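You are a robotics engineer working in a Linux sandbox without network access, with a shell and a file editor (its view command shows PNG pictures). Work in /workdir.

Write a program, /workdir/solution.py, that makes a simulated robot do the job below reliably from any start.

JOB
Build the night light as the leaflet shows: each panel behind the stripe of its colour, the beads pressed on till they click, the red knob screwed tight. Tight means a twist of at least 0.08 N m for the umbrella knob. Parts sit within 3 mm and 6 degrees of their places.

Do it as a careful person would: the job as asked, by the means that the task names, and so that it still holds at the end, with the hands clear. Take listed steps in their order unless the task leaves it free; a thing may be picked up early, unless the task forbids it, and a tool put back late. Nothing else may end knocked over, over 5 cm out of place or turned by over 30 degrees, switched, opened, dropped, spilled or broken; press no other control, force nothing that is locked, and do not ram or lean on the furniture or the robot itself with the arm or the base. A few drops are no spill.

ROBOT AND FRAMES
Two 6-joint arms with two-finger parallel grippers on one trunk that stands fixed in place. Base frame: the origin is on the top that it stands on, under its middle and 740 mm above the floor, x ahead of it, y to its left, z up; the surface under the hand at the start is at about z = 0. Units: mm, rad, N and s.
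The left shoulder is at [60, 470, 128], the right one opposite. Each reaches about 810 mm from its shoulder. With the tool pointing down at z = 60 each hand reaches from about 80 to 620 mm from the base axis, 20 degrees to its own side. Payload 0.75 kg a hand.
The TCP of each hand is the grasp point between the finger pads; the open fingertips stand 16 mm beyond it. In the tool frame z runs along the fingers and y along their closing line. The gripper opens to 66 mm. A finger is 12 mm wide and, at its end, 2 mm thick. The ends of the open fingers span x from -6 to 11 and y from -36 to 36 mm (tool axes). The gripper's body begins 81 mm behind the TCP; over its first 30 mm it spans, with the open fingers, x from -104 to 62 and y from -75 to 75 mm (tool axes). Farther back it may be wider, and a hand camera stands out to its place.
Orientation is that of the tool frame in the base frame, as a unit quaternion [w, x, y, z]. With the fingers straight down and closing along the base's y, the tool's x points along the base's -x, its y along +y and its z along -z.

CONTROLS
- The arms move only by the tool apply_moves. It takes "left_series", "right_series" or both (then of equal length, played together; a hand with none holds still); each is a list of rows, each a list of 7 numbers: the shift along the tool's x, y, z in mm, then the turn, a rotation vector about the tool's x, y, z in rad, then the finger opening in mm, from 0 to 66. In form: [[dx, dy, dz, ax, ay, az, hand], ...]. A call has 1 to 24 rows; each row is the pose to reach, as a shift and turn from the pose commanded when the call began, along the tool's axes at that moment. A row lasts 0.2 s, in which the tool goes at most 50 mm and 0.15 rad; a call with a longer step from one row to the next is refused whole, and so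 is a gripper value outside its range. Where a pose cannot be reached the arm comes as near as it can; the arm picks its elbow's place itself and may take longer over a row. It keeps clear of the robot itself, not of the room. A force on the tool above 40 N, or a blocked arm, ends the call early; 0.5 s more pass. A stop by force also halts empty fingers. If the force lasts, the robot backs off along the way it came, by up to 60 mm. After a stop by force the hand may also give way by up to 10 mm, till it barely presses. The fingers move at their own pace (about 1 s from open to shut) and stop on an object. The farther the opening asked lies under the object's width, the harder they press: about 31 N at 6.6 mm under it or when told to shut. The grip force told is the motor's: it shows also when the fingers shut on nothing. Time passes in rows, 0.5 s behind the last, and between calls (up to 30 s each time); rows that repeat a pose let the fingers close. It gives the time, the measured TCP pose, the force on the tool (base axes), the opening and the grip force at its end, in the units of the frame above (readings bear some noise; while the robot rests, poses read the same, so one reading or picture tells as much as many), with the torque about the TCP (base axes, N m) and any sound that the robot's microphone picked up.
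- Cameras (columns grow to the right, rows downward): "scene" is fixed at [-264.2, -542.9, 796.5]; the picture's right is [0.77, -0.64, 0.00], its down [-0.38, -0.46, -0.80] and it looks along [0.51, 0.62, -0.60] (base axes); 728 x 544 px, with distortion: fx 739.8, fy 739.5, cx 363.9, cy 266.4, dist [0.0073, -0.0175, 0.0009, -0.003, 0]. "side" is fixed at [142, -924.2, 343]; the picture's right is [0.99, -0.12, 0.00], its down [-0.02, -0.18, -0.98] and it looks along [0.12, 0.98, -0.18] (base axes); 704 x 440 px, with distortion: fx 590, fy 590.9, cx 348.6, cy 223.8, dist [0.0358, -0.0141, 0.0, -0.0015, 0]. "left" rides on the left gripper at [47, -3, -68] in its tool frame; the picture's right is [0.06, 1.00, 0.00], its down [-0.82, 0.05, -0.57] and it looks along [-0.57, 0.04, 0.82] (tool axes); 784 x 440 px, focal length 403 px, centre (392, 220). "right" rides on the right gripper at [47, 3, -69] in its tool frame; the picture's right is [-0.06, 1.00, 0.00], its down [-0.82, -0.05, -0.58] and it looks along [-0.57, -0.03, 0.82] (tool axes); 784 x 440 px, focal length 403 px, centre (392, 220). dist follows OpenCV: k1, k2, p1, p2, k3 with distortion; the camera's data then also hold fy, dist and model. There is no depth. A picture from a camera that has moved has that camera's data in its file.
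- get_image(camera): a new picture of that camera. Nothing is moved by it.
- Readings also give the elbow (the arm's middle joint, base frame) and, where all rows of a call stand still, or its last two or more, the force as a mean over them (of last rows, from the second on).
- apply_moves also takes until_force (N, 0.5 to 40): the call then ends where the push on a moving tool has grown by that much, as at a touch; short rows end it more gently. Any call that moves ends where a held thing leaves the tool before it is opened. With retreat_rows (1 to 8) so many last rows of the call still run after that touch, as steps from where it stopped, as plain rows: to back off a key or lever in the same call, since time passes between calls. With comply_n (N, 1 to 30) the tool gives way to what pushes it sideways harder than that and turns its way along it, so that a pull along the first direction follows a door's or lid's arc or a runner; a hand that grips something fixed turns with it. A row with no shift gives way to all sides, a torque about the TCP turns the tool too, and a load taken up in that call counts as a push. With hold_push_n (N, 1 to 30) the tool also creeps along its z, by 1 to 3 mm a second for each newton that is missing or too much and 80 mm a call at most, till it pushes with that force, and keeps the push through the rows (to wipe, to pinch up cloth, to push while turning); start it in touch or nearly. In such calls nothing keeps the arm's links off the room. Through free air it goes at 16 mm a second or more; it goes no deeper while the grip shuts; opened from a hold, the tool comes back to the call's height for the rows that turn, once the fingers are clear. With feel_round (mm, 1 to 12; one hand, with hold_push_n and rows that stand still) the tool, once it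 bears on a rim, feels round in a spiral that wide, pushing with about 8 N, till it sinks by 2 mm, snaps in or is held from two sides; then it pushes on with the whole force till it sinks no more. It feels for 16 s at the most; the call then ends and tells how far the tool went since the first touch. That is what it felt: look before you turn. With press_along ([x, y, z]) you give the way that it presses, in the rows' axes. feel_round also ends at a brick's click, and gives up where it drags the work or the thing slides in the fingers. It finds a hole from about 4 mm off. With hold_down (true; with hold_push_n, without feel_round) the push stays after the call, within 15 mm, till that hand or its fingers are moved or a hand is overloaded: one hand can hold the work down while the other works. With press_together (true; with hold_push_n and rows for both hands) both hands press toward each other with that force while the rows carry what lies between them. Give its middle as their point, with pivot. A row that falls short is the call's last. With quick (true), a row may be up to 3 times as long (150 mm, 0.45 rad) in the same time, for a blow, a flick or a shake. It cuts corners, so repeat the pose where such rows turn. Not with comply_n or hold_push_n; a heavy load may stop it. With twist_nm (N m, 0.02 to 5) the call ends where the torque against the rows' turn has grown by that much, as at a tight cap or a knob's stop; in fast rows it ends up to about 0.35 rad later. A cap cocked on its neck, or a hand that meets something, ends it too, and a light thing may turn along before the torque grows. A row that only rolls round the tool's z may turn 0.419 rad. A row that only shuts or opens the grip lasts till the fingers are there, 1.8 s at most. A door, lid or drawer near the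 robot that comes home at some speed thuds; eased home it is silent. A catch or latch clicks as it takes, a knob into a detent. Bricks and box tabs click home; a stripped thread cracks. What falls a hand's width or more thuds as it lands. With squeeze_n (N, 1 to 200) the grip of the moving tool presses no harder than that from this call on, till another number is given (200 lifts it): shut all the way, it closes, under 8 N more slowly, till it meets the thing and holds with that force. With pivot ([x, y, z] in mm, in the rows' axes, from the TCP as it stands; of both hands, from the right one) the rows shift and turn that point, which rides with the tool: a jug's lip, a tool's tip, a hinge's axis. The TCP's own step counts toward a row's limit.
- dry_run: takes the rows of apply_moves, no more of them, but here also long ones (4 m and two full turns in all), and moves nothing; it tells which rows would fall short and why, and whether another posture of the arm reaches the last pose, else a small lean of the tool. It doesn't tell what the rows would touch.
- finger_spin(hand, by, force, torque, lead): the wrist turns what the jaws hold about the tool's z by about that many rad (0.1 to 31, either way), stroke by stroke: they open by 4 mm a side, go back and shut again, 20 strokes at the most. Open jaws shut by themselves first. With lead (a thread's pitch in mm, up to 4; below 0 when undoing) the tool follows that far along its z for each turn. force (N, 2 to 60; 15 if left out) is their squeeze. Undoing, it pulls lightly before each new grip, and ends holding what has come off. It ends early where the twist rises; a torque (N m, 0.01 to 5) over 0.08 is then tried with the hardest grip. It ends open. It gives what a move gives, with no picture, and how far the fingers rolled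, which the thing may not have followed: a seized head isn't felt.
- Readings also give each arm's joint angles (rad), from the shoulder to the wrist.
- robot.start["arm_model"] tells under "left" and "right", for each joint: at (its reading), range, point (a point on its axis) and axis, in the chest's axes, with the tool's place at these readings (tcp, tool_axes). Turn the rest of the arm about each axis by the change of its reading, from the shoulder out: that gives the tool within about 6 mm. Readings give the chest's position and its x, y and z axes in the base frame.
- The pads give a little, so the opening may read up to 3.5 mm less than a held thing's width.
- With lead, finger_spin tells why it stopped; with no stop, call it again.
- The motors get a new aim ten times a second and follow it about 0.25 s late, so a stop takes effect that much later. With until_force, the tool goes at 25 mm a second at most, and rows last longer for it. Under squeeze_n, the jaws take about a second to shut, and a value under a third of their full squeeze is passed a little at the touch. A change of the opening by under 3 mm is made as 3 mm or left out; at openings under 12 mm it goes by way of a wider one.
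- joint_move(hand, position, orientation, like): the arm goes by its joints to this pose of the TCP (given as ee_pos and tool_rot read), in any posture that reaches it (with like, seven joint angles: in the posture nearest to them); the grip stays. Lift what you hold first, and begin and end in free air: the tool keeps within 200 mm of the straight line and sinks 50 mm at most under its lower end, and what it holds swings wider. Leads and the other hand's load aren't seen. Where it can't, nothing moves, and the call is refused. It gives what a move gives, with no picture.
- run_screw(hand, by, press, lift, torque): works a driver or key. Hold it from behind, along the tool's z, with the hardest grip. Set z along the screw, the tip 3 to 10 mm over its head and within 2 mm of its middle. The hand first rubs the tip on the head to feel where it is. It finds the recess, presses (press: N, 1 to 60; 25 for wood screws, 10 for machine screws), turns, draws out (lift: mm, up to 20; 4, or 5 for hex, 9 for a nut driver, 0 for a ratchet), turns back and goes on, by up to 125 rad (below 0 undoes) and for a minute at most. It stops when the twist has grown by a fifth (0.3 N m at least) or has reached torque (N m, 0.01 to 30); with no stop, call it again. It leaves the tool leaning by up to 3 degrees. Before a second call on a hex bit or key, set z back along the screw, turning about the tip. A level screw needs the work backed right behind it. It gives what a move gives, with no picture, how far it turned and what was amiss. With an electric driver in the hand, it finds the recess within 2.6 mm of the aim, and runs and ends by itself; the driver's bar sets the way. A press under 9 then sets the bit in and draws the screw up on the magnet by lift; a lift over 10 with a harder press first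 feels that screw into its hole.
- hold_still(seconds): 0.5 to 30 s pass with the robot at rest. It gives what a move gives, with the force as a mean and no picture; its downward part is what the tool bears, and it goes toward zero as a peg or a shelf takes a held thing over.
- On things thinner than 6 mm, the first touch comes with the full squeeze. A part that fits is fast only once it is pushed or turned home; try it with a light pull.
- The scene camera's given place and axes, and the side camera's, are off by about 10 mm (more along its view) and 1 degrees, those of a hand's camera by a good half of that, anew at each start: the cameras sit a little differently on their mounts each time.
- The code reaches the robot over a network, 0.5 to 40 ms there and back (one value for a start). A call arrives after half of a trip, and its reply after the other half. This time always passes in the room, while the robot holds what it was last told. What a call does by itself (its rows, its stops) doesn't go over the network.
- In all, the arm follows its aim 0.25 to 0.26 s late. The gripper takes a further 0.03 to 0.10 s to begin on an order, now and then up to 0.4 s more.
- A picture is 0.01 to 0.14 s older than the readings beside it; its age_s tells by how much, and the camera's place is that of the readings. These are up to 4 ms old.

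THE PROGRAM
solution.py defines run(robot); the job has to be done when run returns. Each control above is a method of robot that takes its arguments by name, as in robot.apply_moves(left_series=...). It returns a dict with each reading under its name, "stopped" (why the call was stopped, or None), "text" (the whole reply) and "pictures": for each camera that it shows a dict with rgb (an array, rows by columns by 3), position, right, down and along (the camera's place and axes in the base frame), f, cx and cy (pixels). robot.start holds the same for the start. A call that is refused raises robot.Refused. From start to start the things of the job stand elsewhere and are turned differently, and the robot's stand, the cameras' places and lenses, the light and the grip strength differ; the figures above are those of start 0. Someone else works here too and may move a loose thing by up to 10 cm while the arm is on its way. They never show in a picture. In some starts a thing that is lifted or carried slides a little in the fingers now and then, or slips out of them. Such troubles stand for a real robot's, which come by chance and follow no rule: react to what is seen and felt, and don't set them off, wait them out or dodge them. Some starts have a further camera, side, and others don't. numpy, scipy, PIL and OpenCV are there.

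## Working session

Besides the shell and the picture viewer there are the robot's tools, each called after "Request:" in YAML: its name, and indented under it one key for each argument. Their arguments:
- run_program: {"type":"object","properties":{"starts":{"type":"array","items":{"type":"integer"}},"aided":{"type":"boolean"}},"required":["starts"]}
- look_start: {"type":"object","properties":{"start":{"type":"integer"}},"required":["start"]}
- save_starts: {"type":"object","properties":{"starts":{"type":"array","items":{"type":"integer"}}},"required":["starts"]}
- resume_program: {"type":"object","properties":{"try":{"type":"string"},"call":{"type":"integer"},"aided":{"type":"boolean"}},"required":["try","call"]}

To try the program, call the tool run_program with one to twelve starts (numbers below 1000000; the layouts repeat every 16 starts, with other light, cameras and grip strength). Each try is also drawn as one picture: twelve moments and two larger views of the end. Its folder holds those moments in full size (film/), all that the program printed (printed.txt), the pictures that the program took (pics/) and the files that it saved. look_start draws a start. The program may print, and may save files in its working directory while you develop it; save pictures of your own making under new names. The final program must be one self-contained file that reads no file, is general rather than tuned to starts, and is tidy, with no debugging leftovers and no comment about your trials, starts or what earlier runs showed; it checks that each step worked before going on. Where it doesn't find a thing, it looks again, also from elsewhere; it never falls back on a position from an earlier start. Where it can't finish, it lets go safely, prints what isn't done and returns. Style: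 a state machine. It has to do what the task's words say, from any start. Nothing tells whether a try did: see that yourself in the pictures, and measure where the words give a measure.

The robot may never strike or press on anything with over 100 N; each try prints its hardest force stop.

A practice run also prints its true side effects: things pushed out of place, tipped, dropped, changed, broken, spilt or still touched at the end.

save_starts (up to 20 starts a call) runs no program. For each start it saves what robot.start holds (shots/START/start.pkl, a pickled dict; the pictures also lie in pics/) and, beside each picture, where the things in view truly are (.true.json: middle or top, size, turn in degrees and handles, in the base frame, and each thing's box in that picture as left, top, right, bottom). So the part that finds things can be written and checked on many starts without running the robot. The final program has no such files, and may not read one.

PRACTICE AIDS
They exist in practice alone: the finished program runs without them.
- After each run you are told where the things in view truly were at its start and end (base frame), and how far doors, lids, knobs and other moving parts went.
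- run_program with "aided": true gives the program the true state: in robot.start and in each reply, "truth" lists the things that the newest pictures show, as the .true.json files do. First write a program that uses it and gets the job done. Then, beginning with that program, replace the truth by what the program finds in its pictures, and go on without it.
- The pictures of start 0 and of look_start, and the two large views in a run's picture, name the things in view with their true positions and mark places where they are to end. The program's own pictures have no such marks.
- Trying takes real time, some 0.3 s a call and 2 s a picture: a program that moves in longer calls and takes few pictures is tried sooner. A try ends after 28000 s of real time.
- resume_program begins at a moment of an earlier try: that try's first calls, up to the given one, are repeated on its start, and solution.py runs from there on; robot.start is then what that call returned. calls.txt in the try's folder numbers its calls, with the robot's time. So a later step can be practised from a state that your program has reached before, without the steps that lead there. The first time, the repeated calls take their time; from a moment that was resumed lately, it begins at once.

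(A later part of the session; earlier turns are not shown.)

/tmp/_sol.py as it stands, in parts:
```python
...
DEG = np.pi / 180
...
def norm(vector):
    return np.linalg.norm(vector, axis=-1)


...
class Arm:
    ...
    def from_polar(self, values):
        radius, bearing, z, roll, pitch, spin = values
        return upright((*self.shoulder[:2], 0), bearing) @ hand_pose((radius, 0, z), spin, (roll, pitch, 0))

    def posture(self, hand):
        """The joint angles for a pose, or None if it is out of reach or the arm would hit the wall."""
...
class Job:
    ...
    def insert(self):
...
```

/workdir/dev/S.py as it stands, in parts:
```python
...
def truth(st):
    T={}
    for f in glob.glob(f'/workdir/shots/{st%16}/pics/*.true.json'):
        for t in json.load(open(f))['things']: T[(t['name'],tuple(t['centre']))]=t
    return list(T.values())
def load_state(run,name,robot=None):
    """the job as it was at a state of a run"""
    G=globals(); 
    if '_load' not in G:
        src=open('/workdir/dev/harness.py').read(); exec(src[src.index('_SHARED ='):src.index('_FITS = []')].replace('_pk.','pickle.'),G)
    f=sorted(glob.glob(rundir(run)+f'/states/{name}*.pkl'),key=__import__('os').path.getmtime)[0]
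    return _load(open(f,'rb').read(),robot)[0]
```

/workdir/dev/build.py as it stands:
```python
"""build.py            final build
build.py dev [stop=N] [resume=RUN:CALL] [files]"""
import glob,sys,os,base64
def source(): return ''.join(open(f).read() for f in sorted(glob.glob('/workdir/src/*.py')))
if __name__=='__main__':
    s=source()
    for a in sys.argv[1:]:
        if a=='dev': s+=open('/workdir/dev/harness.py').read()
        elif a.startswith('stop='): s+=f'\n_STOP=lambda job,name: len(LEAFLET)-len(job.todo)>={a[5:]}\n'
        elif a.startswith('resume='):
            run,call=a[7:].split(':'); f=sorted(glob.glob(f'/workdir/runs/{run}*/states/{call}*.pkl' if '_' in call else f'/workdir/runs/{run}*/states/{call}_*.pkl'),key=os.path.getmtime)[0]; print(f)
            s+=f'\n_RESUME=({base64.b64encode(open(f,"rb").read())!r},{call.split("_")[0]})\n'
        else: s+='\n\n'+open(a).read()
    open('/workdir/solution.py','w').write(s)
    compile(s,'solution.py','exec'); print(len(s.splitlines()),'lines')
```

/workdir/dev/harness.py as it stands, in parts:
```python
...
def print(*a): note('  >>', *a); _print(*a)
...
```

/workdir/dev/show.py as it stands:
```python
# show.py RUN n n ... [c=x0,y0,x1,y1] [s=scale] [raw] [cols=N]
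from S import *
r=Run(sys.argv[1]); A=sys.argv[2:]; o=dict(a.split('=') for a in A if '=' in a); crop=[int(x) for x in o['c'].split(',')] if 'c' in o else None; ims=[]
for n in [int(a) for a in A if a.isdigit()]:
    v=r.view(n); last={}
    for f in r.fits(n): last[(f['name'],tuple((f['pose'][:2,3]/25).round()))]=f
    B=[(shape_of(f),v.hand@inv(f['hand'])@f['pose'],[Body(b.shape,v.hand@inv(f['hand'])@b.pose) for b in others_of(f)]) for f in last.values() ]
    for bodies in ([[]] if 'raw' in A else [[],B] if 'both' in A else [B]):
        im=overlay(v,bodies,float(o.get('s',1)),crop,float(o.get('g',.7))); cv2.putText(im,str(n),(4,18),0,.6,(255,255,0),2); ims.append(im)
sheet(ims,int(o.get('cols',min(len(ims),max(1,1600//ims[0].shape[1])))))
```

View /workdir/v/a.png

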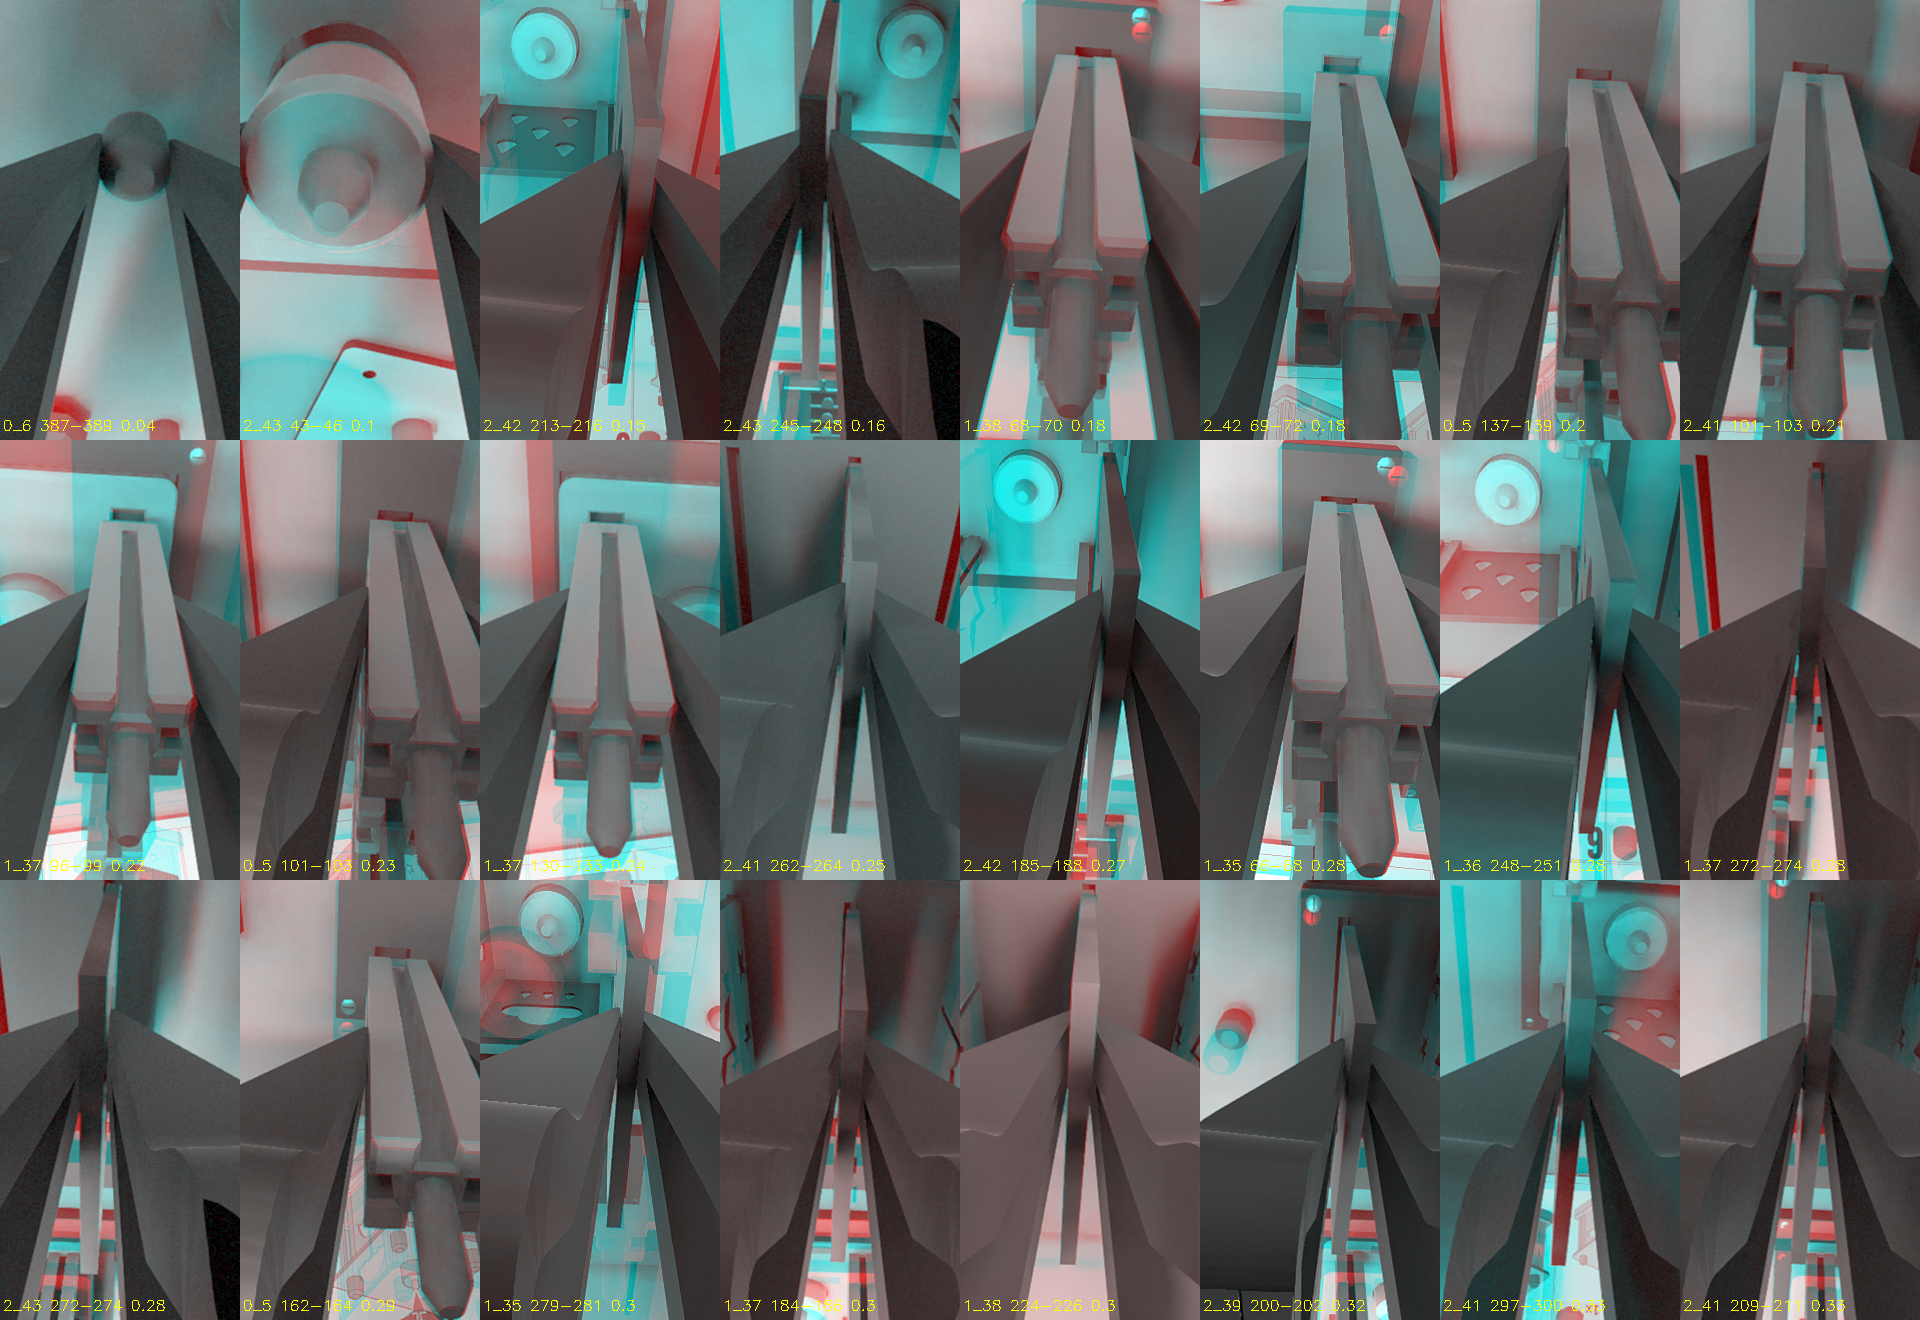

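```bash
cd /workdir && grep "fit#4[1-9] .*light\|fit#5[0-9] .*light" runs/022_start43/trace.txt | cut -c1-120 | head -14; grep "fit#\(94\|96\|99\|128\|130\|133\) check" runs/021_start37/trace.txt | cut -c1-120; n=$(grep -n "choose knob 0" runs/022_start39/trace.txt | head -1 | cut -d: -f1); sed -n "$n,\$p" runs/022_start39/trace.txt | cut -c1-170 | head -62
```

```text
    fit#41 check_load light v1 s0.76 n210 [ 0.05  0.04  0.14 -0.04  0.04  0.01]
    fit#41 check_load light v1 s0.79 n210 [ 0.01  0.04  0.23 -0.07  0.14  1.17]
    fit#41 check_load light v1 s0.80 n210 [ 0.01  0.04  0.23 -0.06  0.13  0.05]
    fit#43 check_load light v1 s0.78 n210 [-0.01 -0.01  0.02  0.02 -0.01  0.01]
    fit#43 check_load light v1 s0.76 n208 [-0.05 -0.    0.13  0.01  0.09  0.88]
    fit#43 check_load light v2 s0.79 n420 [-0.01 -0.    0.02  0.01  0.01  0.1 ]
    fit#46 check_load light v1 s0.26 n204 [ 0.12  0.05 -0.01 -0.02  0.02 -0.  ]
    fit#46 check_load light v1 s0.70 n202 [0.19 0.01 1.52 0.06 0.45 0.31]
    fit#49 check_load light v1 s0.73 n202 [ 0.03  0.02 -0.09 -0.   -0.    0.  ]
    fit#49 check_load light v1 s0.70 n202 [ 0.04  0.01 -0.09 -0.01 -0.    0.03]
    fit#49 check_load light v2 s0.72 n404 [ 0.05  0.01 -0.13  0.   -0.06  0.02]
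    fit#51 check_load light v1 s0.73 n156 [ 0.04  0.01 -0.11 -0.01 -0.05  0.  ]
    fit#51 check_load light v1 s0.62 n156 [ 0.13 -0.01  0.17 -0.02  0.67  0.19]
    fit#51 check_load light v3 s0.69 n468 [ 0.07  0.01 -0.18 -0.02 -0.13  0.02]
    fit#94 check_load post v1 s0.50 n310 [ 0.11 -0.05  0.04  0.09 -0.03 -0.01]
    fit#94 check_load post v1 s0.85 n313 [ 0.22 -0.01 -0.06  0.46 -0.05  0.16]
    fit#96 check_load post v1 s0.52 n323 [-0.04  0.01 -0.01  0.05 -0.21 -0.  ]
    fit#96 check_load post v1 s0.84 n322 [-0.01  0.01  0.09  0.08 -0.53 -0.  ]
    fit#99 check_load post v1 s0.31 n322 [ 0.06  0.04 -0.02 -0.14 -0.01  0.01]
    fit#99 check_load post v1 s0.53 n316 [ 0.07  0.02  0.45 -0.56  0.41 -0.27]
    fit#99 check_load post v1 s0.87 n315 [ 0.93 -0.05 -0.79 -0.59  0.02 -0.05]
    fit#128 check_load post v1 s0.37 n310 [-0.05 -0.05 -0.04  0.14 -0.03  0.02]
    fit#128 check_load post v1 s0.85 n313 [ 0.06 -0.02 -0.47  0.47 -0.01  0.07]
    fit#130 check_load post v1 s0.72 n323 [-0.02 -0.    0.12 -0.01 -0.26  0.  ]
    fit#130 check_load post v1 s0.84 n322 [-0.03 -0.01  0.1  -0.01 -0.36  0.11]
    fit#133 check_load post v1 s0.39 n322 [ 0.1   0.01  0.03 -0.1   0.15 -0.05]
    fit#133 check_load post v1 s0.89 n318 [-0.05 -0.03  1.36 -0.41  0.01 -0.  ]
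== 487 t=512 real=658 choose knob 0
== 487 t=512 real=658 approach knob 0
  move#488 travel x2 to [136.4  51.9  64.3] err [ 1.22  2.22 -0.48 -0.03  0.18 -0.18] F [ 0.4 -1.2  2.5] gap 61.9
    fit#490 locate knob v1 s0.84 n309 [ 0.95 -0.71 -2.93 -0.47 -0.21  0.19]
== 490 t=517 real=661 take knob 0
  move#491 take x1 to [137.2  52.1  28.4] err [ 0.32 -1.09  0.1   0.19 -0.03  0.12] F [ 0.5 -1.9  3.3] gap 61.9
    fit#492 refit knob v1 s0.88 n273 [-0.04 -0.06 -1.8   0.08 -0.05 -0.06]
  move#493 take x1 to [137.1  52.1  22.2] err [ 0.55 -1.02 -0.17  0.21  0.    0.3 ] F [ 0.5 -1.4  3.4] gap 61.9
    fit#494 refit knob v1 s0.84 n273 [-0.   -0.11 -1.66  0.09  0.    0.03]
    fit#496 check_load knob v1 s0.85 n273 [ 0.09  0.19  0.02  0.07  0.02 -0.16]
    fit#496 check_load knob v1 s0.89 n262 [ 0.11  0.23  0.    0.2   0.09 -0.41]
    fit#496 check_load knob v1 s0.89 n262 [ 0.12  0.21 -0.    0.17  0.08 -0.33]
  move#497 get_clear x1 to [137.3  52.7  42.9] err [-0.41 -1.27  1.26 -0.07 -0.12  0.19] F [ 0.4  0.7 -4.5] gap 41.1
    fit#498 check_load knob v1 s0.81 n262 [-0.06  0.01  0.05  0.05 -0.01 -0.04]
    fit#498 check_load knob v1 s0.82 n262 [-0.09  0.02  0.11  0.13 -0.05 -0.07]
    fit#498 check_load knob v2 s0.85 n524 [-0.05  0.01  0.05  0.08 -0.02 -0.07]
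== 498 t=522 real=666 bring knob 0
  move#499 travel x3 to [305.7 185.9 174.7] err [ 0.85  1.39 -0.93 -0.31 -0.15 -0.1 ] F [ 5.1 -5.7  1.6] gap 41.1 off [ 0.91  1.27 22.05]
    fit#501 check_load knob v1 s0.85 n262 [-0.03  0.01  0.02 -0.03 -0.01 -0.02]
    fit#501 check_load knob v1 s0.84 n262 [-0.06  0.02  0.06 -0.1  -0.05 -0.05]
    fit#501 check_load knob v3 s0.85 n786 [-0.02  0.01  0.02 -0.02 -0.02 -0.02]
    fit#501 review roof v1 s0.93 n87 [-0.22  0.17  0.11  0.01 -0.   -0.08]
== 501 t=527 real=671 line_up knob 0
  move#502 line_up x1 to [306.1 186.1 168.8] err [-0.88  0.17 -1.47 -0.14  0.    0.11] F [ 1.2 -1.2  2.5] gap 41.1 off [-0.89  0.11 15.53]
  move#503 line_up x1 to [306.1 186.1 163.3] err [-0.78  0.14 -0.56 -0.22 -0.21  0.09] F [ 0.6 -0.4  3.1] gap 41.1 off [-0.71  0.05 10.92]
    fit#504 check_load knob v1 s0.85 n262 [-0.02  0.   -0.01 -0.01 -0.04 -0.01]
    fit#504 check_load knob v1 s0.85 n262 [-0.03  0.01 -0.02 -0.03 -0.15 -0.03]
    fit#504 check_load knob v4 s0.85 n1048 [-0.01  0.   -0.   -0.02 -0.04 -0.01]
    fit#504 review roof v1 s1.00 n75 [-0.18  0.03  0.52  0.06  0.01 -0.01]
== 504 t=529 real=673 insert knob 0
  move#505 lower_to x1 to [305.9 186.1 156.8] err [-0.62  0.11  2.11 -0.34 -0.21  0.08] F [-1.8  1.5  6.7] gap 41.1 off [-0.54 -0.03  6.69]
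    fit#506 check_load knob v1 s0.84 n262 [-0.01  0.   -0.01 -0.   -0.03 -0.02]
    fit#506 check_load knob v1 s0.84 n262 [-0.01  0.01 -0.02 -0.02 -0.1  -0.04]
    fit#506 check_load knob v4 s0.84 n1048 [-0.02  0.    0.01 -0.01 -0.04 -0.02]
    fit#506 review roof v1 s1.00 n70 [ 0.1  -0.18  0.04  0.08  0.03  0.01]
  move#507 lower_to7 x1 to [306.  185.9 156.3] err [-0.81  0.39  2.5  -0.24 -0.28 -0.01] F [-0.7 -0.1 12.1] gap 41.1 off [-0.7   0.3   7.08]
    fit#508 check_load knob v1 s0.85 n262 [ 0.    0.   -0.01 -0.   -0.02 -0.01]
    fit#508 check_load knob v1 s0.85 n262 [ 0.    0.   -0.02 -0.   -0.06 -0.02]
    fit#508 check_load knob v4 s0.85 n1048 [ 0.    0.   -0.01 -0.01 -0.02 -0.01]
    fit#508 review roof v1 s1.00 n69 [-0.06  0.25 -0.04  0.06  0.02  0.  ]
== 508 t=531 real=677 release knob 0
  move#509 release x1 to [305.4 186.8 159. ] err [-0.24 -0.52 -0.09  0.06 -0.02 -0.05] F [ 0.2 -0.7  0.8] gap 41.1 off [-0.62  0.04  7.27]
  move#511 release x1 to [305.1 185.8 199.5] err [ 0.33 -0.09 -0.37  0.16  0.05  0.09] F [-0.2 -0.7 -3.4] gap 62.1
== 511 t=534 real=681 inspect knob 0
    fit#512 review roof v1 s1.00 n98 [ 0.14 -0.08  0.32 -0.    0.02 -0.01]
    fit#512 locate_over knob v1 s0.32 n308 [-1.71  1.16 -0.89  0.02  0.1  -1.39]
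    fit#512 locate_over knob v1 s0.30 n309 [ 0.18 -0.74 -1.97 -0.41 -0.07 -1.39]
  move#513 travel x3 to [338.5 229.6 271.1] err [ 0.36 -0.41 -0.27  0.26 -0.21  0.17] F [-5.8  3.3 -4.4] gap 66.0
    fit#515 review roof v1 s0.82 n153 [-0.37 -0.58  0.52 -0.15 -0.07 -0.01]
    fit#515 locate_over knob v1 s0.19 n298 [ 0.57  0.34  0.33 -0.11  0.12  0.15]
    fit#515 locate_over knob v1 s0.52 n280 [-1.53 -1.46 -2.94 -2.92 -5.    0.3 ]
  move#517 travel x3 to [267.4 147.3 271.1] err [-0.48 -0.41  0.79 -0.03  0.14 -0.22] F [-3.   4.9 -4.1] gap 66.0
    fit#519 review roof v1 s0.91 n149 [-0.01 -0.24  0.13  0.16  0.02 -0.01]
    fit#519 locate_over knob v1 s0.25 n298 [-0.29  1.23  0.57  0.07 -0.2  -0.71]
    fit#519 locate_over knob v1 s0.82 n284 [ 4.35  0.9  -4.18 -6.87 -6.5  -0.08]
  move#521 travel x3 to [357.2 192.4 271.1] err [-0.22 -0.64 -0.62 -0.01  0.06 -0.16] F [-5.5  4.  -3.7] gap 66.0
    fit#523 review roof v1 s0.86 n114 [-0.59 -0.15  0.95 -0.02  0.02  0.04]
    fit#523 locate_over knob v1 s0.19 n297 [-0.2   1.81  0.78 -0.02 -0.02 -1.33]
    fit#523 locate_over knob v1 s0.35 n298 [ 2.97 -1.77  3.7  -2.51  1.01 -0.77]
  >> knob, inspect: the part is not in its seat
== 523 t=557 real=695 recover knob 0
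  move#524 get_clear x1 to [359.7 193.7 282. ] err [-0.23 -0.08 -0.21 -0.02 -0.25 -0.11] F [-7.6  5.6 -5.1] gap 66.0
```

```bash
cd /workdir/dev && python3 show.py 022_start39 494 501 504 508 512 515 519 523 cols=3 s=1.1 c=130,0,660,400
```

```text
(no output)
```

View /workdir/v/a.png

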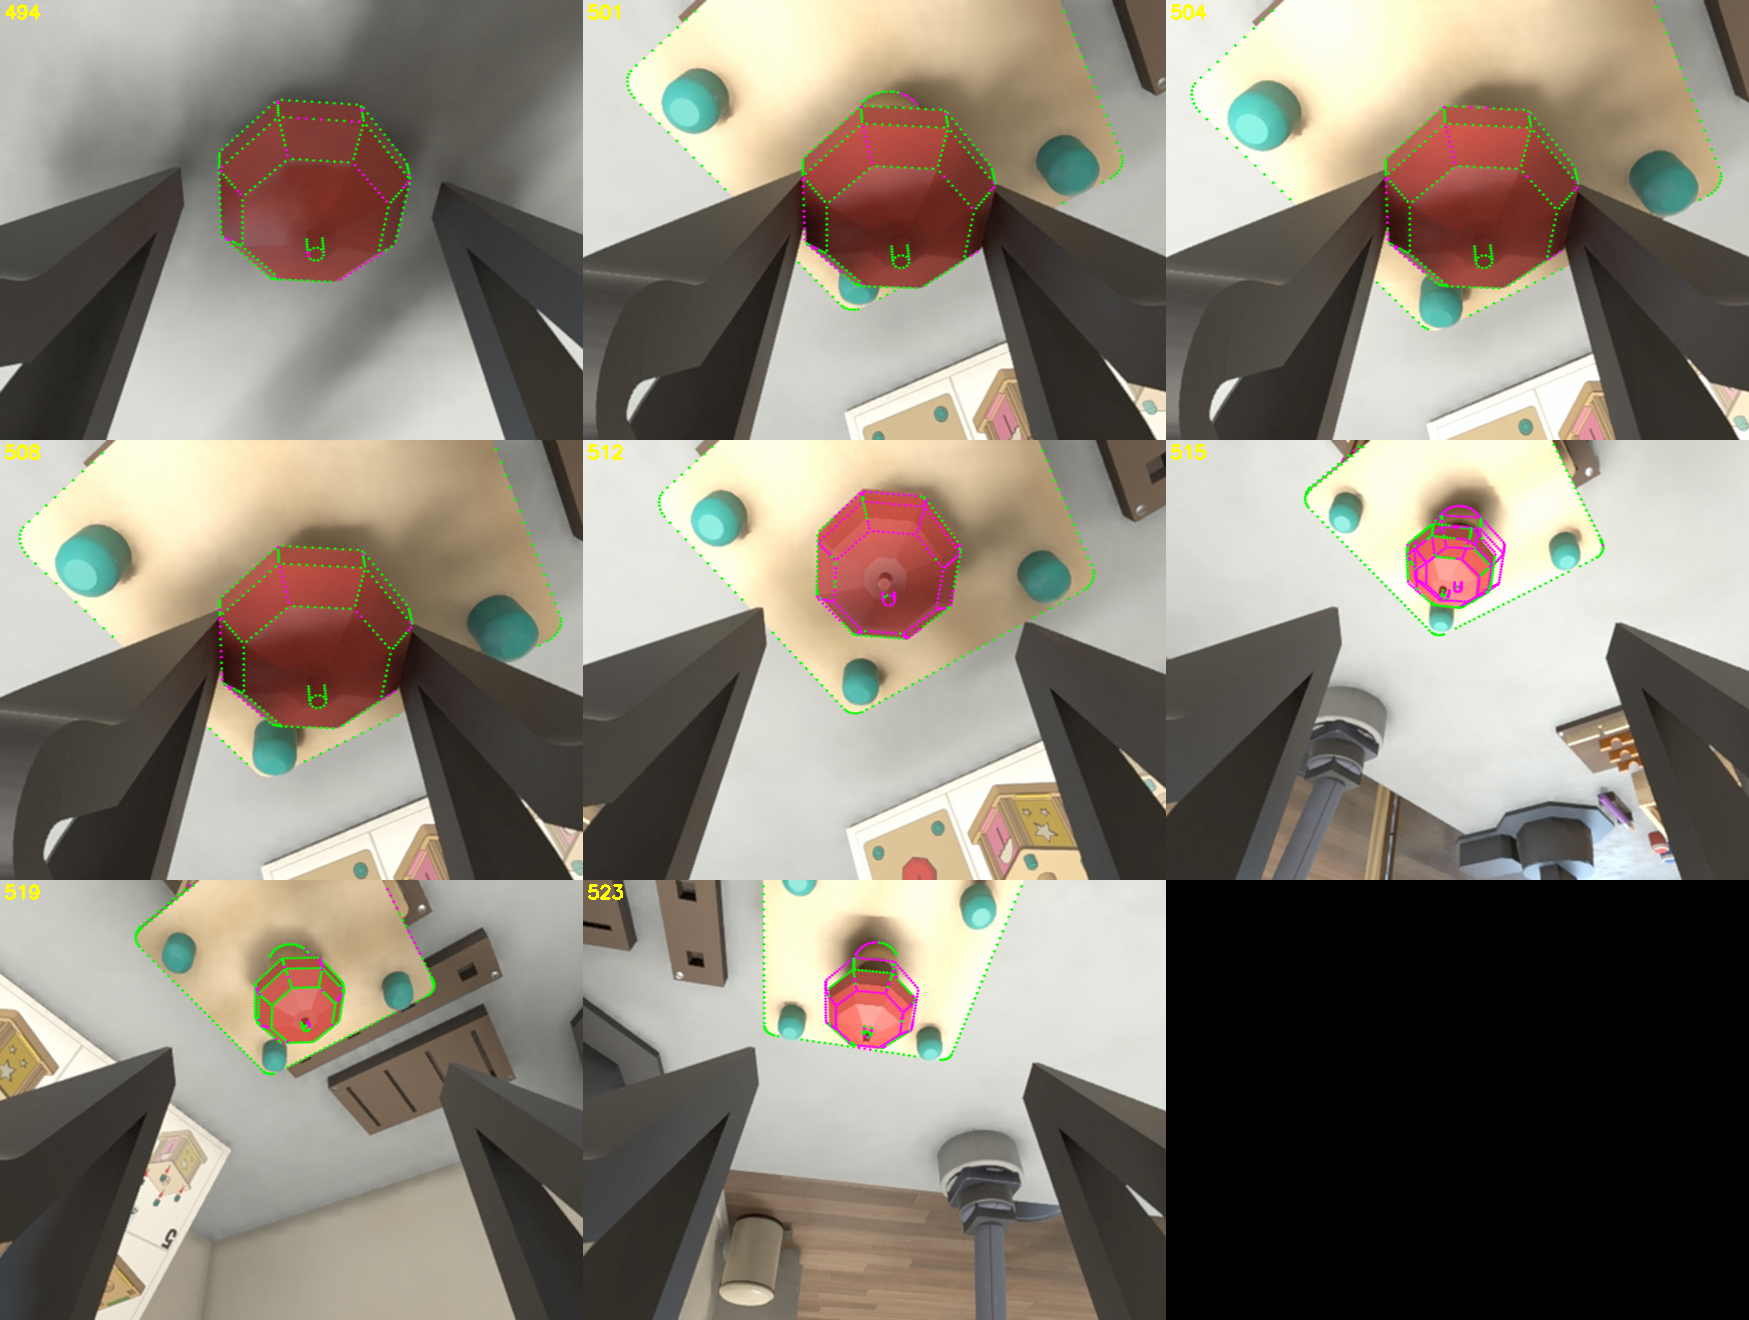

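```bash
cd /workdir/dev && cat > t30.py <<'E'
from S import *
job=load_state('022_start39','487_choose'); arm=job.arm
for z in (22,65,120):
    rs=[r for r in range(100,700,5) if arm.posture(arm.from_polar((r,-70*DEG,z,0,0,0))) is not None]; print(z,min(rs),max(rs))
for b in (-100,-90,-82,-75,-60):
  print(b,[(z,min([r for r in range(60,400,5) if arm.posture(arm.from_polar((r,b*DEG,z,0,0,0))) is not None])) for z in (22,65,120,170,220)])
for st in range(16):
    T=truth(st); row=[]
    for t in T:
        if t['name'] in('umbrella knob','cap bead','roof plate','battery light'):
            d=np.array(t['centre'][:2])-[60,470]; row.append(f"{t['name'].split()[1][0]}{norm(d):.0f}/{np.arctan2(d[1],d[0])/DEG:.0f}")
    print(st,' '.join(sorted(row)))
E
python3 t30.py; cd ..; for d in runs/02[0-2]*; do echo $d $(grep -A0 "locate .* s0\.[0-4]" $d/trace.txt | wc -l) $(grep -c "thud\|left the tool\|leaves" $d/trace.txt); done; grep -h "^plate" runs/022*/trace.txt | cut -c1-700 | sed 's/[(,]*.post., [^)]*)//g; s/(.[a-z]* panel., [^)]*)//g'
```

```text
22 190 590
65 225 580
120 250 565
-100 [(22, 175), (65, 210), (120, 235), (170, 250), (220, 255)]
-90 [(22, 185), (65, 215), (120, 245), (170, 260), (220, 265)]
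-82 [(22, 185), (65, 220), (120, 250), (170, 265), (220, 270)]
-75 [(22, 190), (65, 225), (120, 250), (170, 265), (220, 275)]
-60 [(22, 185), (65, 220), (120, 250), (170, 265), (220, 270)]
0 b236/-80 b243/-66 b313/-73 b495/-65 k590/-70 l431/-78 p641/-54
1 b250/-62 b288/-69 b402/-72 k518/-79 l340/-82 p586/-56
2 b144/-62 b226/-69 b245/-56 b286/-73 k437/-80 l389/-67 p541/-58
3 b193/-66 b246/-62 b345/-69 b385/-71 k463/-69 l323/-76 p591/-59
4 b242/-65 b339/-74 b425/-74 b456/-59 k487/-72 l391/-83 p600/-61
5 b234/-71 b262/-63 b317/-74 b450/-62 k509/-71 l403/-78 p668/-52
6 b258/-68 b286/-74 b455/-71 b483/-61 k446/-79 l366/-78 p610/-65
7 b150/-31 b238/-65 b286/-72 b500/-65 k422/-80 l345/-79 p636/-53
8 b193/-82 b250/-66 b311/-71 b503/-66 k541/-73 l417/-77 p665/-52
9 b250/-56 b267/-66 b281/-80 b381/-71 k436/-79 l450/-68 p626/-60
10 b217/-75 b246/-63 b260/-73 b396/-74 k506/-73 l309/-78 p595/-60
11 b245/-67 b262/-59 b304/-72 b416/-69 k472/-69 l368/-78 p559/-59
12 b263/-76 b297/-62 b417/-72 b472/-71 k491/-79 l338/-78 p578/-60
13 b215/-77 b223/-57 b276/-61 b278/-70 k443/-72 l384/-81 p540/-59
14 b179/-49 b212/-70 b252/-59 b452/-63 k390/-84 l431/-76 p595/-62
15 b193/-59 b254/-60 b336/-65 b439/-62 k426/-72 l303/-76 p583/-58
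runs/020_start5 0 0
runs/020_start6 1 0
runs/021_start33 0 0
runs/021_start34 1 0
runs/021_start35 0 1
runs/021_start36 0 0
runs/021_start37 0 0
runs/021_start38 0 0
runs/022_start39 0 0
runs/022_start40 0 0
runs/022_start41 0 0
runs/022_start42 10 0
runs/022_start43 1 0
runs/022_start44 1 1
plate [303.52 188.11  18.  ] 0.5083947775522496 [('light', [130.0, 133.0]), , , , , , , , , ('roof', None), ('bead', [190.0, 395.0]), ('bead', [162.0, 256.0]), ('bead', [273.0, 18.0]), ('bead', [152.0, 200.0]), ('knob', [134.0, 56.0])]
plate [300.54 184.49  18.  ] 0.03862950109263388 [('light', [153.0, 63.0]), , , , , , , , , ('roof', [470.0, -54.0]), ('bead', [263.0, 10.0]), ('bead', [87.0, 278.0]), ('bead', [163.0, 242.0]), ('bead', [162.0, 175.0]), ('knob', [217.0, -49.0])]
plate [293.68 185.98  18.  ] 0.3054584318112225 [('light', [226.0, 54.0]), , , , , , , , , ('roof', [371.0, -68.0]), ('bead', [191.0, 262.0]), ('bead', [104.0, 193.0]), ('bead', [161.0, 226.0]), ('bead', [179.0, 111.0]), ('knob', [135.0, 43.0])]
plate [293.76 178.42  18.  ] -1.0111993525523215 [('light', [118.0, 165.0]), , , , , , , , , ('roof', [350.0, -51.0]), ('bead', [168.0, 248.0]), ('bead', [110.0, 256.0]), ('bead', [162.0, 86.0]), ('bead', [132.0, 219.0]), ('knob', [201.0, -18.0])]
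plate [298.66 182.41  18.  ] -0.27090795594786393 [('light', [135.0, 108.0]), , , , , , , , , ('roof', [343.0, -14.0]), ('bead', [155.0, 243.0]), ('bead', [151.0, 179.0]), ('bead', [196.0, 244.0]), ('bead', [206.0, 80.0]), ('knob', [223.0, 26.0])]
plate [311.  190.3  18. ] 1.1432366928939988 [('light', [142.0, 140.0]), , , , , , , , , ('roof', [363.0, -26.0]), ('bead', None), ('bead', [230.0, 29.0]), ('bead', [202.0, 76.0]), ('bead', [207.0, 210.0]), ('knob', None)]
```

```bash
cd /workdir && n=$(grep -n "cannot be reached" runs/022_start44/trace.txt | head -1 | cut -d: -f1); sed -n "$((n-3)),\$p" runs/022_start44/trace.txt | grep -v "fit#" | cut -c1-190 | grep -n -B14 -A12 -m1 "passed its limit"; grep -n "locate .* s0\.[0-4]" runs/022_start42/trace.txt | head -12; grep -n "thud" runs/02*/trace.txt | cut -c1-200
```

```text
55-  move#699 tamp24 x1 to [274.6 157.4 146.8] err [-0.53 -0.27 -1.33  0.15 -0.1  -0.21] F [ 0.6 -0.7 18. ] gap 0.0
56-  move#700 tamp29 x1 to [274.6 157.4 146.8] err [-0.44 -0.26 -1.43  0.04 -0.09 -0.21] F [ 1.4 -2.6 23.1] gap 0.0
57-  move#701 tamp x1 to [274.6 157.4 174.8] err [ 0.78 -1.57 -0.78  0.1   0.1  -0.17] F [ 0.4 -0.6 -3.8] gap 0.0
58-  move#702 travel x2 to [274.6 157.4 171.8] err [ 0.57 -1.06 -0.35 -0.02  0.   -0.2 ] F [ 4.7 -5.5  1.4] gap 0.0
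59-  move#705 tamp x2 to [274.6 157.9 149. ] err [ 1.16  0.07  1.03  0.06 -0.1  -0.17] F [ 0.9 -1.3  2.3] gap 0.0
60-  move#706 tamp4 x1 to [274.6 157.9 146.5] err [-0.36  0.55 -0.79  0.06  0.02 -0.09] F [ 0.3 -0.4  5.4] gap 0.0
61-  move#707 tamp14 x1 to [274.6 157.9 146.5] err [-0.36  0.63 -0.86  0.16 -0.1  -0.21] F [-1.2  0.2 12.1] gap 0.0
62-  move#708 tamp19 x1 to [274.6 157.9 146.5] err [-0.46  0.63 -0.86  0.16 -0.1  -0.21] F [ 0.5 -0.8 17.1] gap 0.0
63-  move#709 tamp24 x1 to [274.6 157.9 146.5] err [-0.46  0.43 -0.96  0.04 -0.09 -0.1 ] F [ 0.3 -0.1 20.7] gap 0.0
64-  move#710 tamp29 x1 to [274.6 157.9 146.5] err [-0.46  0.74 -0.96  0.05 -0.09 -0.1 ] F [ 2.7 -6.  23.2] gap 0.0
65-  move#711 tamp x1 to [274.6 157.9 174.5] err [-0.15  1.42 -0.08  0.09 -0.02 -0.07] F [ 0.3 -1.5 -3.7] gap 0.0
66-== 711 t=752 real=928 advance bead 2
67-== 711 t=752 real=928 choose bead 3
68-== 711 t=752 real=930 approach bead 3
69:  !! 712 apply_moves stopped in row 21 (left hand): the force on the tool passed its limit at 42 N (the readings are from after the stop); the commanded pose is now the measured one stops so
70-  move#712 travel x3 to [637.9 594.5  62. ] err [-35.04 -73.2   36.84  -1.05   2.79  -7.16] F [-0.3  0.3  7.1] gap 33.9
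71-  >> bead, approach: the move was stopped (stopped in row 21 (left hand): the force on the tool passed its limit at 42 N (the readings are from after the stop); the commanded pose is now the
72-== 712 t=760 real=935 recover bead 3
73-  !! 713 apply_moves None stops so far: 1, the hardest at 42 N
74-  move#713 get_clear x1 to [600.6 519.4 108.4] err [ 4.29 -7.17 12.92 -0.3  -1.32 -0.52] F [ 0.6  0.2 -3.1] gap 35.0
75-== 713 t=761 real=936 choose bead 3
76-== 713 t=761 real=938 approach bead 3
77-  !! 714 apply_moves stopped in row 7 (left hand): the force on the tool passed its limit at 47 N (the readings are from after the stop); the commanded pose is now the measured one stops so 
78-  move#714 travel x3 to [637.9 594.5  62. ] err [ -5.17 -73.07  76.95  -0.5   -3.5   -7.66] F [-0.2  0.   7.1] gap 34.5
79-  >> bead, approach: the move was stopped (stopped in row 7 (left hand): the force on the tool passed its limit at 47 N (the readings are from after the stop); the commanded pose is now the 
80-== 714 t=767 real=943 recover bead 3
81-  !! 715 apply_moves None stops so far: 2, the hardest at 47 N
826:    fit#482 locate knob v1 s0.26 n308 [-0.19 -0.31 -0.36  0.04  0.08 -2.69]
827:    fit#482 locate knob v1 s0.21 n292 [-0.14  0.17  0.07  0.12  0.05  1.  ]
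831:    fit#487 locate knob v1 s0.14 n278 [-0.21  0.08 -0.24  0.18 -0.1  -0.72]
832:    fit#487 locate knob v1 s0.16 n272 [-0.26  0.09 -0.21 -0.25  0.14  0.99]
839:    fit#492 locate knob v1 s0.14 n277 [-0.59  0.31 -0.16 -0.06  0.05 -0.42]
845:    fit#497 locate knob v1 s0.11 n262 [ 0.37 -0.06  0.18 -0.01  0.09 -2.42]
846:    fit#497 locate knob v1 s0.19 n279 [ 0.39 -0.15  0.07 -0.13  0.34  3.45]
runs/021_start35/trace.txt:626:  !! 350 apply_moves None heard: thud | stops so far: 1, the hardest at 47 N
runs/022_start44/trace.txt:867:  !! 478 apply_moves None heard: thud
```

```bash
cd /workdir && n=$(grep -n "release knob 0" runs/022_start42/trace.txt | head -1 | cut -d: -f1); sed -n "$((n-12)),\$p" runs/022_start42/trace.txt | cut -c1-230 | grep -v "check_load" | head -70
```

```text
  move#471 line_up x1 to [293.6 175.3 168.7] err [ 0.1   0.19 -0.23  0.2  -0.19  0.13] F [ 0.6 -1.2  3.2] gap 40.9 off [ 0.17  0.26 16.78]
  move#472 line_up x1 to [293.6 175.3 163.2] err [ 0.36  0.09  0.09  0.11 -0.12  0.18] F [ 1.  -0.4  2.8] gap 40.9 off [ 0.4   0.14 11.6 ]
    fit#473 review roof v1 s1.00 n38 [ 0.23  0.    0.1   0.03  0.   -0.01]
== 473 t=484 real=609 insert knob 0
  move#474 lower_to x1 to [293.9 175.3 156.4] err [-0.02 -0.06  0.61 -0.03 -0.14  0.26] F [ 2.  -2.1  5.5] gap 40.9 off [ 0.02 -0.08  5.21]
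    fit#475 review roof v1 s1.00 n42 [-0.08  0.03  0.05  0.02 -0.01  0.03]
== 475 t=485 real=611 release knob 0
  move#476 release x1 to [293.4 175.5 157. ] err [ 0.43 -0.18 -0.   -0.01  0.06  0.1 ] F [-0.7 -0.4 -0.9] gap 40.9 off [ 0.65 -1.21  5.27]
  move#478 release x1 to [294.  175.5 198.2] err [-0.43  0.64  0.49  0.04 -0.02  0.02] F [ 0.1 -0.5 -3.2] gap 61.9
== 478 t=488 real=615 inspect knob 0
    fit#479 review roof v1 s1.00 n73 [ 0.19  0.03  0.19  0.03 -0.04 -0.02]
    fit#479 locate_over knob v1 s0.87 n309 [-0.27 -1.11 -1.48  0.01 -0.17 -0.07]
    fit#479 locate_over knob v1 s0.87 n309 [-0.25 -0.13 -0.5  -0.01 -0.26 -0.05]
== 479 t=488 real=616 screw knob 0
  move#480 travel x3 to [293.3 178.4 190.3] err [ 0.58  0.86 -0.03 -0.05 -0.18 -0.29] F [ 2.4 -2.1 -0.2] gap 61.9
    fit#482 locate knob v1 s0.86 n309 [-0.21  0.18  0.18  0.07 -0.15 -0.05]
    fit#482 locate knob v1 s0.26 n308 [-0.19 -0.31 -0.36  0.04  0.08 -2.69]
    fit#482 locate knob v1 s0.21 n292 [-0.14  0.17  0.07  0.12  0.05  1.  ]
  move#483 screw x1 to [294.1 179.  163.5] err [ 0.43  0.01 -0.48 -0.09 -0.06  0.22] F [0.5 0.  1.9] gap 61.9
  move#485 screw x1 to [294.1 179.  155.5] err [ 0.18 -0.34  1.22 -0.08 -0.07  0.03] F [ 2.5 -2.4  2.3] gap 61.9
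  !! 486 finger_spin None fingers rolled: 18.5 | strokes: 7
    fit#487 locate knob v1 s0.14 n278 [-0.21  0.08 -0.24  0.18 -0.1  -0.72]
    fit#487 locate knob v1 s0.16 n272 [-0.26  0.09 -0.21 -0.25  0.14  0.99]
    fit#487 locate knob v1 s0.74 n262 [ 0.47 -0.67  0.77 -0.27 -0.21 -2.73]
== 487 t=563 real=691 screw knob 0
  move#488 screw x1 to [292.2 179.3 161.3] err [ 0.94 -2.55  7.21 -0.89 -0.54 -0.68] F [ 1.7 -1.8 -2.3] gap 63.0
  move#490 screw x1 to [292.2 179.3 153.3] err [ 0.24 -0.27 -0.44  0.03 -0.1   0.23] F [ 0.4 -1.2  3.4] gap 63.0
  !! 491 finger_spin None fingers rolled: 15.184 | strokes: 6
    fit#492 locate knob v1 s0.55 n259 [ 0.51  0.32  0.15 -0.11 -0.25 -9.23]
    fit#492 locate knob v1 s0.14 n277 [-0.59  0.31 -0.16 -0.06  0.05 -0.42]
    fit#492 locate knob v1 s0.76 n259 [-0.61  1.26  0.12 -0.25 -0.02  5.47]
== 492 t=630 real=753 screw knob 0
  move#493 screw x1 to [292.2 179.9 159. ] err [ 0.32  0.42  4.11 -0.71 -0.37 -0.19] F [ 3.6 -3.  -0.7] gap 65.9
  move#495 screw x1 to [292.2 179.9 151. ] err [-0.43 -0.17 -0.94  0.08 -0.05  0.08] F [ 1.  -1.2  3.1] gap 65.9
  !! 496 finger_spin the twist at the wrist rose to the torque asked for fingers rolled: 3.805 | strokes: 5 | stopped: the twist at the wrist rose to the torque asked for
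    fit#497 locate knob v1 s0.11 n262 [ 0.37 -0.06  0.18 -0.01  0.09 -2.42]
    fit#497 locate knob v1 s0.19 n279 [ 0.39 -0.15  0.07 -0.13  0.34  3.45]
    fit#497 locate knob v1 s0.77 n262 [ 0.04 -0.93  0.21 -0.23  0.07 -3.51]
  move#499 get_clear x1 to [292.  179.2 188.3] err [ 0.03  0.18 -1.2  -0.04 -0.06 -0.03] F [ 0.8  0.1 -3. ] gap 62.6
== 499 t=676 real=795 advance knob 0
== 499 t=676 real=795 finish
  move#501 travel x3 to [337.2 310.  220. ] err [-0.35 -0.37 -1.09  0.16  0.19 -0.08] F [ 5.2 -3.2  1.4] gap 65.5
  >> The night light is built.
  >> left 0 calls 502 sim 683.2 real 798
```

```bash
cd /workdir && grep -n "^==\|>>" runs/022_start44/trace.txt | sed -n '/bead 0/,$p' | awk '{printf "%s %s%s | ", $2,$5,$7}' | cut -c1-1800; echo; n=$(grep -n "release bead 2" runs/022_start44/trace.txt | tail -1 | cut -d: -f1); sed -n "$((n-8)),$((n+22))p" runs/022_start44/trace.txt | cut -c1-170; python3 - <<'E'
import sys; sys.path.insert(0,'dev')
from S import *
for st in (0,3,7,12):
    for t in truth(st):
        if t['name'] in ('leaflet',): print(st,{k:v for k,v in t.items() if k!='box'})
E
```

```text
326 choose0 | 326 approach0 | 329 take0 | 338 bring0 | 341 line_up0 | 347 insert0 | 351 release0 | 354 inspect0 | >> theis | 366 recover0 | 367 choose0 | 367 approach0 | 370 take0 | 378 bring0 | 381 line_up0 | 384 insert0 | 393 line_up0 | 405 insert0 | 412 line_up0 | 415 insert0 | 420 line_up0 | 429 insert0 | 438 line_up0 | 450 insert0 | 454 release0 | 457 inspect0 | 468 press0 | 498 advance0 | 498 choose1 | 498 approach1 | 501 take1 | 509 bring1 | 512 line_up1 | 524 insert1 | 533 line_up1 | 536 insert1 | 540 release1 | 543 inspect1 | >> thedoes | 554 recover1 | 555 choose1 | 555 approach1 | 558 take1 | 567 bring1 | 570 line_up1 | 573 insert1 | 579 release1 | 582 inspect1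 | 583 press1 | 614 advance1 | 614 choose2 | 614 seek2 | 621 choose2 | 621 approach2 | 624 choose2 | >> thecannot | 624 recover2 | 625 choose2 | 625 seek2 | 637 choose2 | 637 approach2 | 640 take2 | 649 bring2 | 652 line_up2 | 664 insert2 | 670 release2 | 673 inspect2 | 681 press2 | 711 advance2 | 711 choose3 | 711 approach3 | >> thewas | 712 recover3 | 713 choose3 | 713 approach3 | >> thewas | 714 recover3 | 715 choose3 | 715 approach3 | >> thewas | 716 recover3 | 717 choose3 | 717 approach3 | >> thewas | 718 recover3 | 719 choose3 | 719 approach3 | >> thewas | 720 recover3 | 721 choose3 | 721 approach3 | >> thewas | 722 recover3 | 723 choose3 | 723 approach3 | >> thewas | 724 recover3 | 725 choose3 | 725 approach3 | >> thewas | 726 give_up3 | >> bead, | >> callssim | 

    fit#668 check_load bead v1 s0.77 n30 [ 0.22 -0.2  -0.16  0.05 -0.56  0.08]
    fit#668 check_load bead v2 s0.70 n70 [ 0.06  0.   -0.06 -0.   -0.09  0.  ]
    fit#668 review roof v1 s0.22 n172 [-0.05  0.31  0.24 -0.02  0.01  0.04]
  move#669 lower_to x1 to [269.3 159.1 139.3] err [ 1.01 -0.71 -0.15 -0.27 -0.1  -0.26] F [ 0.  -0.6  3.2] gap 14.7 off [ 1.04 -0.82  0.17]
    fit#670 check_load bead v1 s0.77 n35 [ 0.   -0.02  0.    0.   -0.    0.  ]
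    fit#670 check_load bead v1 s0.80 n35 [ 0.15 -0.11 -0.13  0.05 -0.36  0.08]
    fit#670 check_load bead v3 s0.73 n105 [ 0.04 -0.02 -0.04  0.01 -0.12  0.01]
    fit#670 review roof v1 s0.25 n172 [-0.32 -0.3  -0.26 -0.03 -0.06 -0.27]
== 670 t=707 real=877 release bead 2
  move#671 release x1 to [269.9 158.4 139.4] err [ 0.94  0.34 -0.31  0.07 -0.15 -0.06] F [-0.7  1.9 -1.2] gap 14.7 off [ 1.53 -0.47  0.11]
  move#673 release x1 to [264.9 168.3 180.6] err [ 0.38  1.07 -0.4  -0.03 -0.02  0.25] F [ 0.5 -0.5 -3.6] gap 34.7
== 673 t=710 real=880 inspect bead 2
    fit#674 review roof v1 s0.34 n205 [ 0.09 -0.14  0.73 -0.1  -0.32 -0.86]
    fit#674 locate_over bead v1 s1.00 n35 [ 0.91  2.83 -2.27 -0.03 -0.03 -0.  ]
    fit#674 locate_over bead v1 s0.97 n35 [ 0.14 -0.72 -1.04  0.16 -0.44 -0.  ]
  move#675 travel x3 to [321.1 180.3 236.9] err [ 1.02  0.08  0.47  0.13 -0.13  0.05] F [-5.8  4.3 -2.6] gap 65.7
    fit#677 review roof v1 s0.31 n100 [ 0.11  0.25  0.02 -0.02  0.24 -0.71]
    fit#677 locate_over bead v1 s0.72 n36 [ 2.47  2.5  -1.52 -0.05  0.03  0.  ]
    fit#677 locate_over bead v1 s0.79 n34 [ 1.23  0.42 -0.91 -0.42  0.22  0.  ]
  move#679 travel x3 to [224.1 131.1 236.9] err [-0.16  0.21  0.38 -0.22  0.06 -0.24] F [ 2.8 -7.8  1.5] gap 65.7
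    fit#681 review roof v1 s0.26 n359 [-0.85 -0.41  0.16 -0.15 -0.31 -1.09]
    fit#681 locate_over bead v1 s0.95 n37 [-0.71  1.43 -0.65 -0.03 -0.02  0.  ]
    fit#681 locate_over bead v1 s0.97 n34 [ 0.25  0.01 -1.24 -0.21 -0.24 -0.  ]
== 681 t=724 real=888 press bead 2
  move#682 travel x3 to [273.6 156.3 173.3] err [0.41 1.24 1.15 0.1  0.1  0.05] F [ 0.3 -0.5  3.4] gap 0.0
    fit#684 refit bead v1 s0.89 n35 [ 0.66  0.7  -0.6  -0.01 -0.    0.  ]
  move#685 tamp x2 to [274.1 157.2 148.9] err [ 0.35 -0.6   0.92 -0.08 -0.19 -0.29] F [-0.8 -0.8  2.5] gap 0.0
  move#686 tamp4 x1 to [274.1 157.2 146.4] err [ 0.43 -0.49 -0.7   0.15 -0.1  -0.09] F [ 0.8 -0.9  8.3] gap 0.0
  move#687 tamp14 x1 to [274.1 157.2 146.4] err [ 0.93 -0.85 -0.83 -0.05  0.04 -0.09] F [ 0.5 -0.7 17.2] gap 0.0
  move#688 tamp19 x1 to [274.1 157.2 146.4] err [ 0.83 -0.76 -0.83 -0.05  0.04 -0.09] F [-0.4 -0.3 18.4] gap 0.0
  move#689 tamp24 x1 to [274.1 157.2 146.4] err [ 0.53 -0.6  -0.88  0.02 -0.2  -0.1 ] F [ 0.   0.3 23.4] gap 0.0
```

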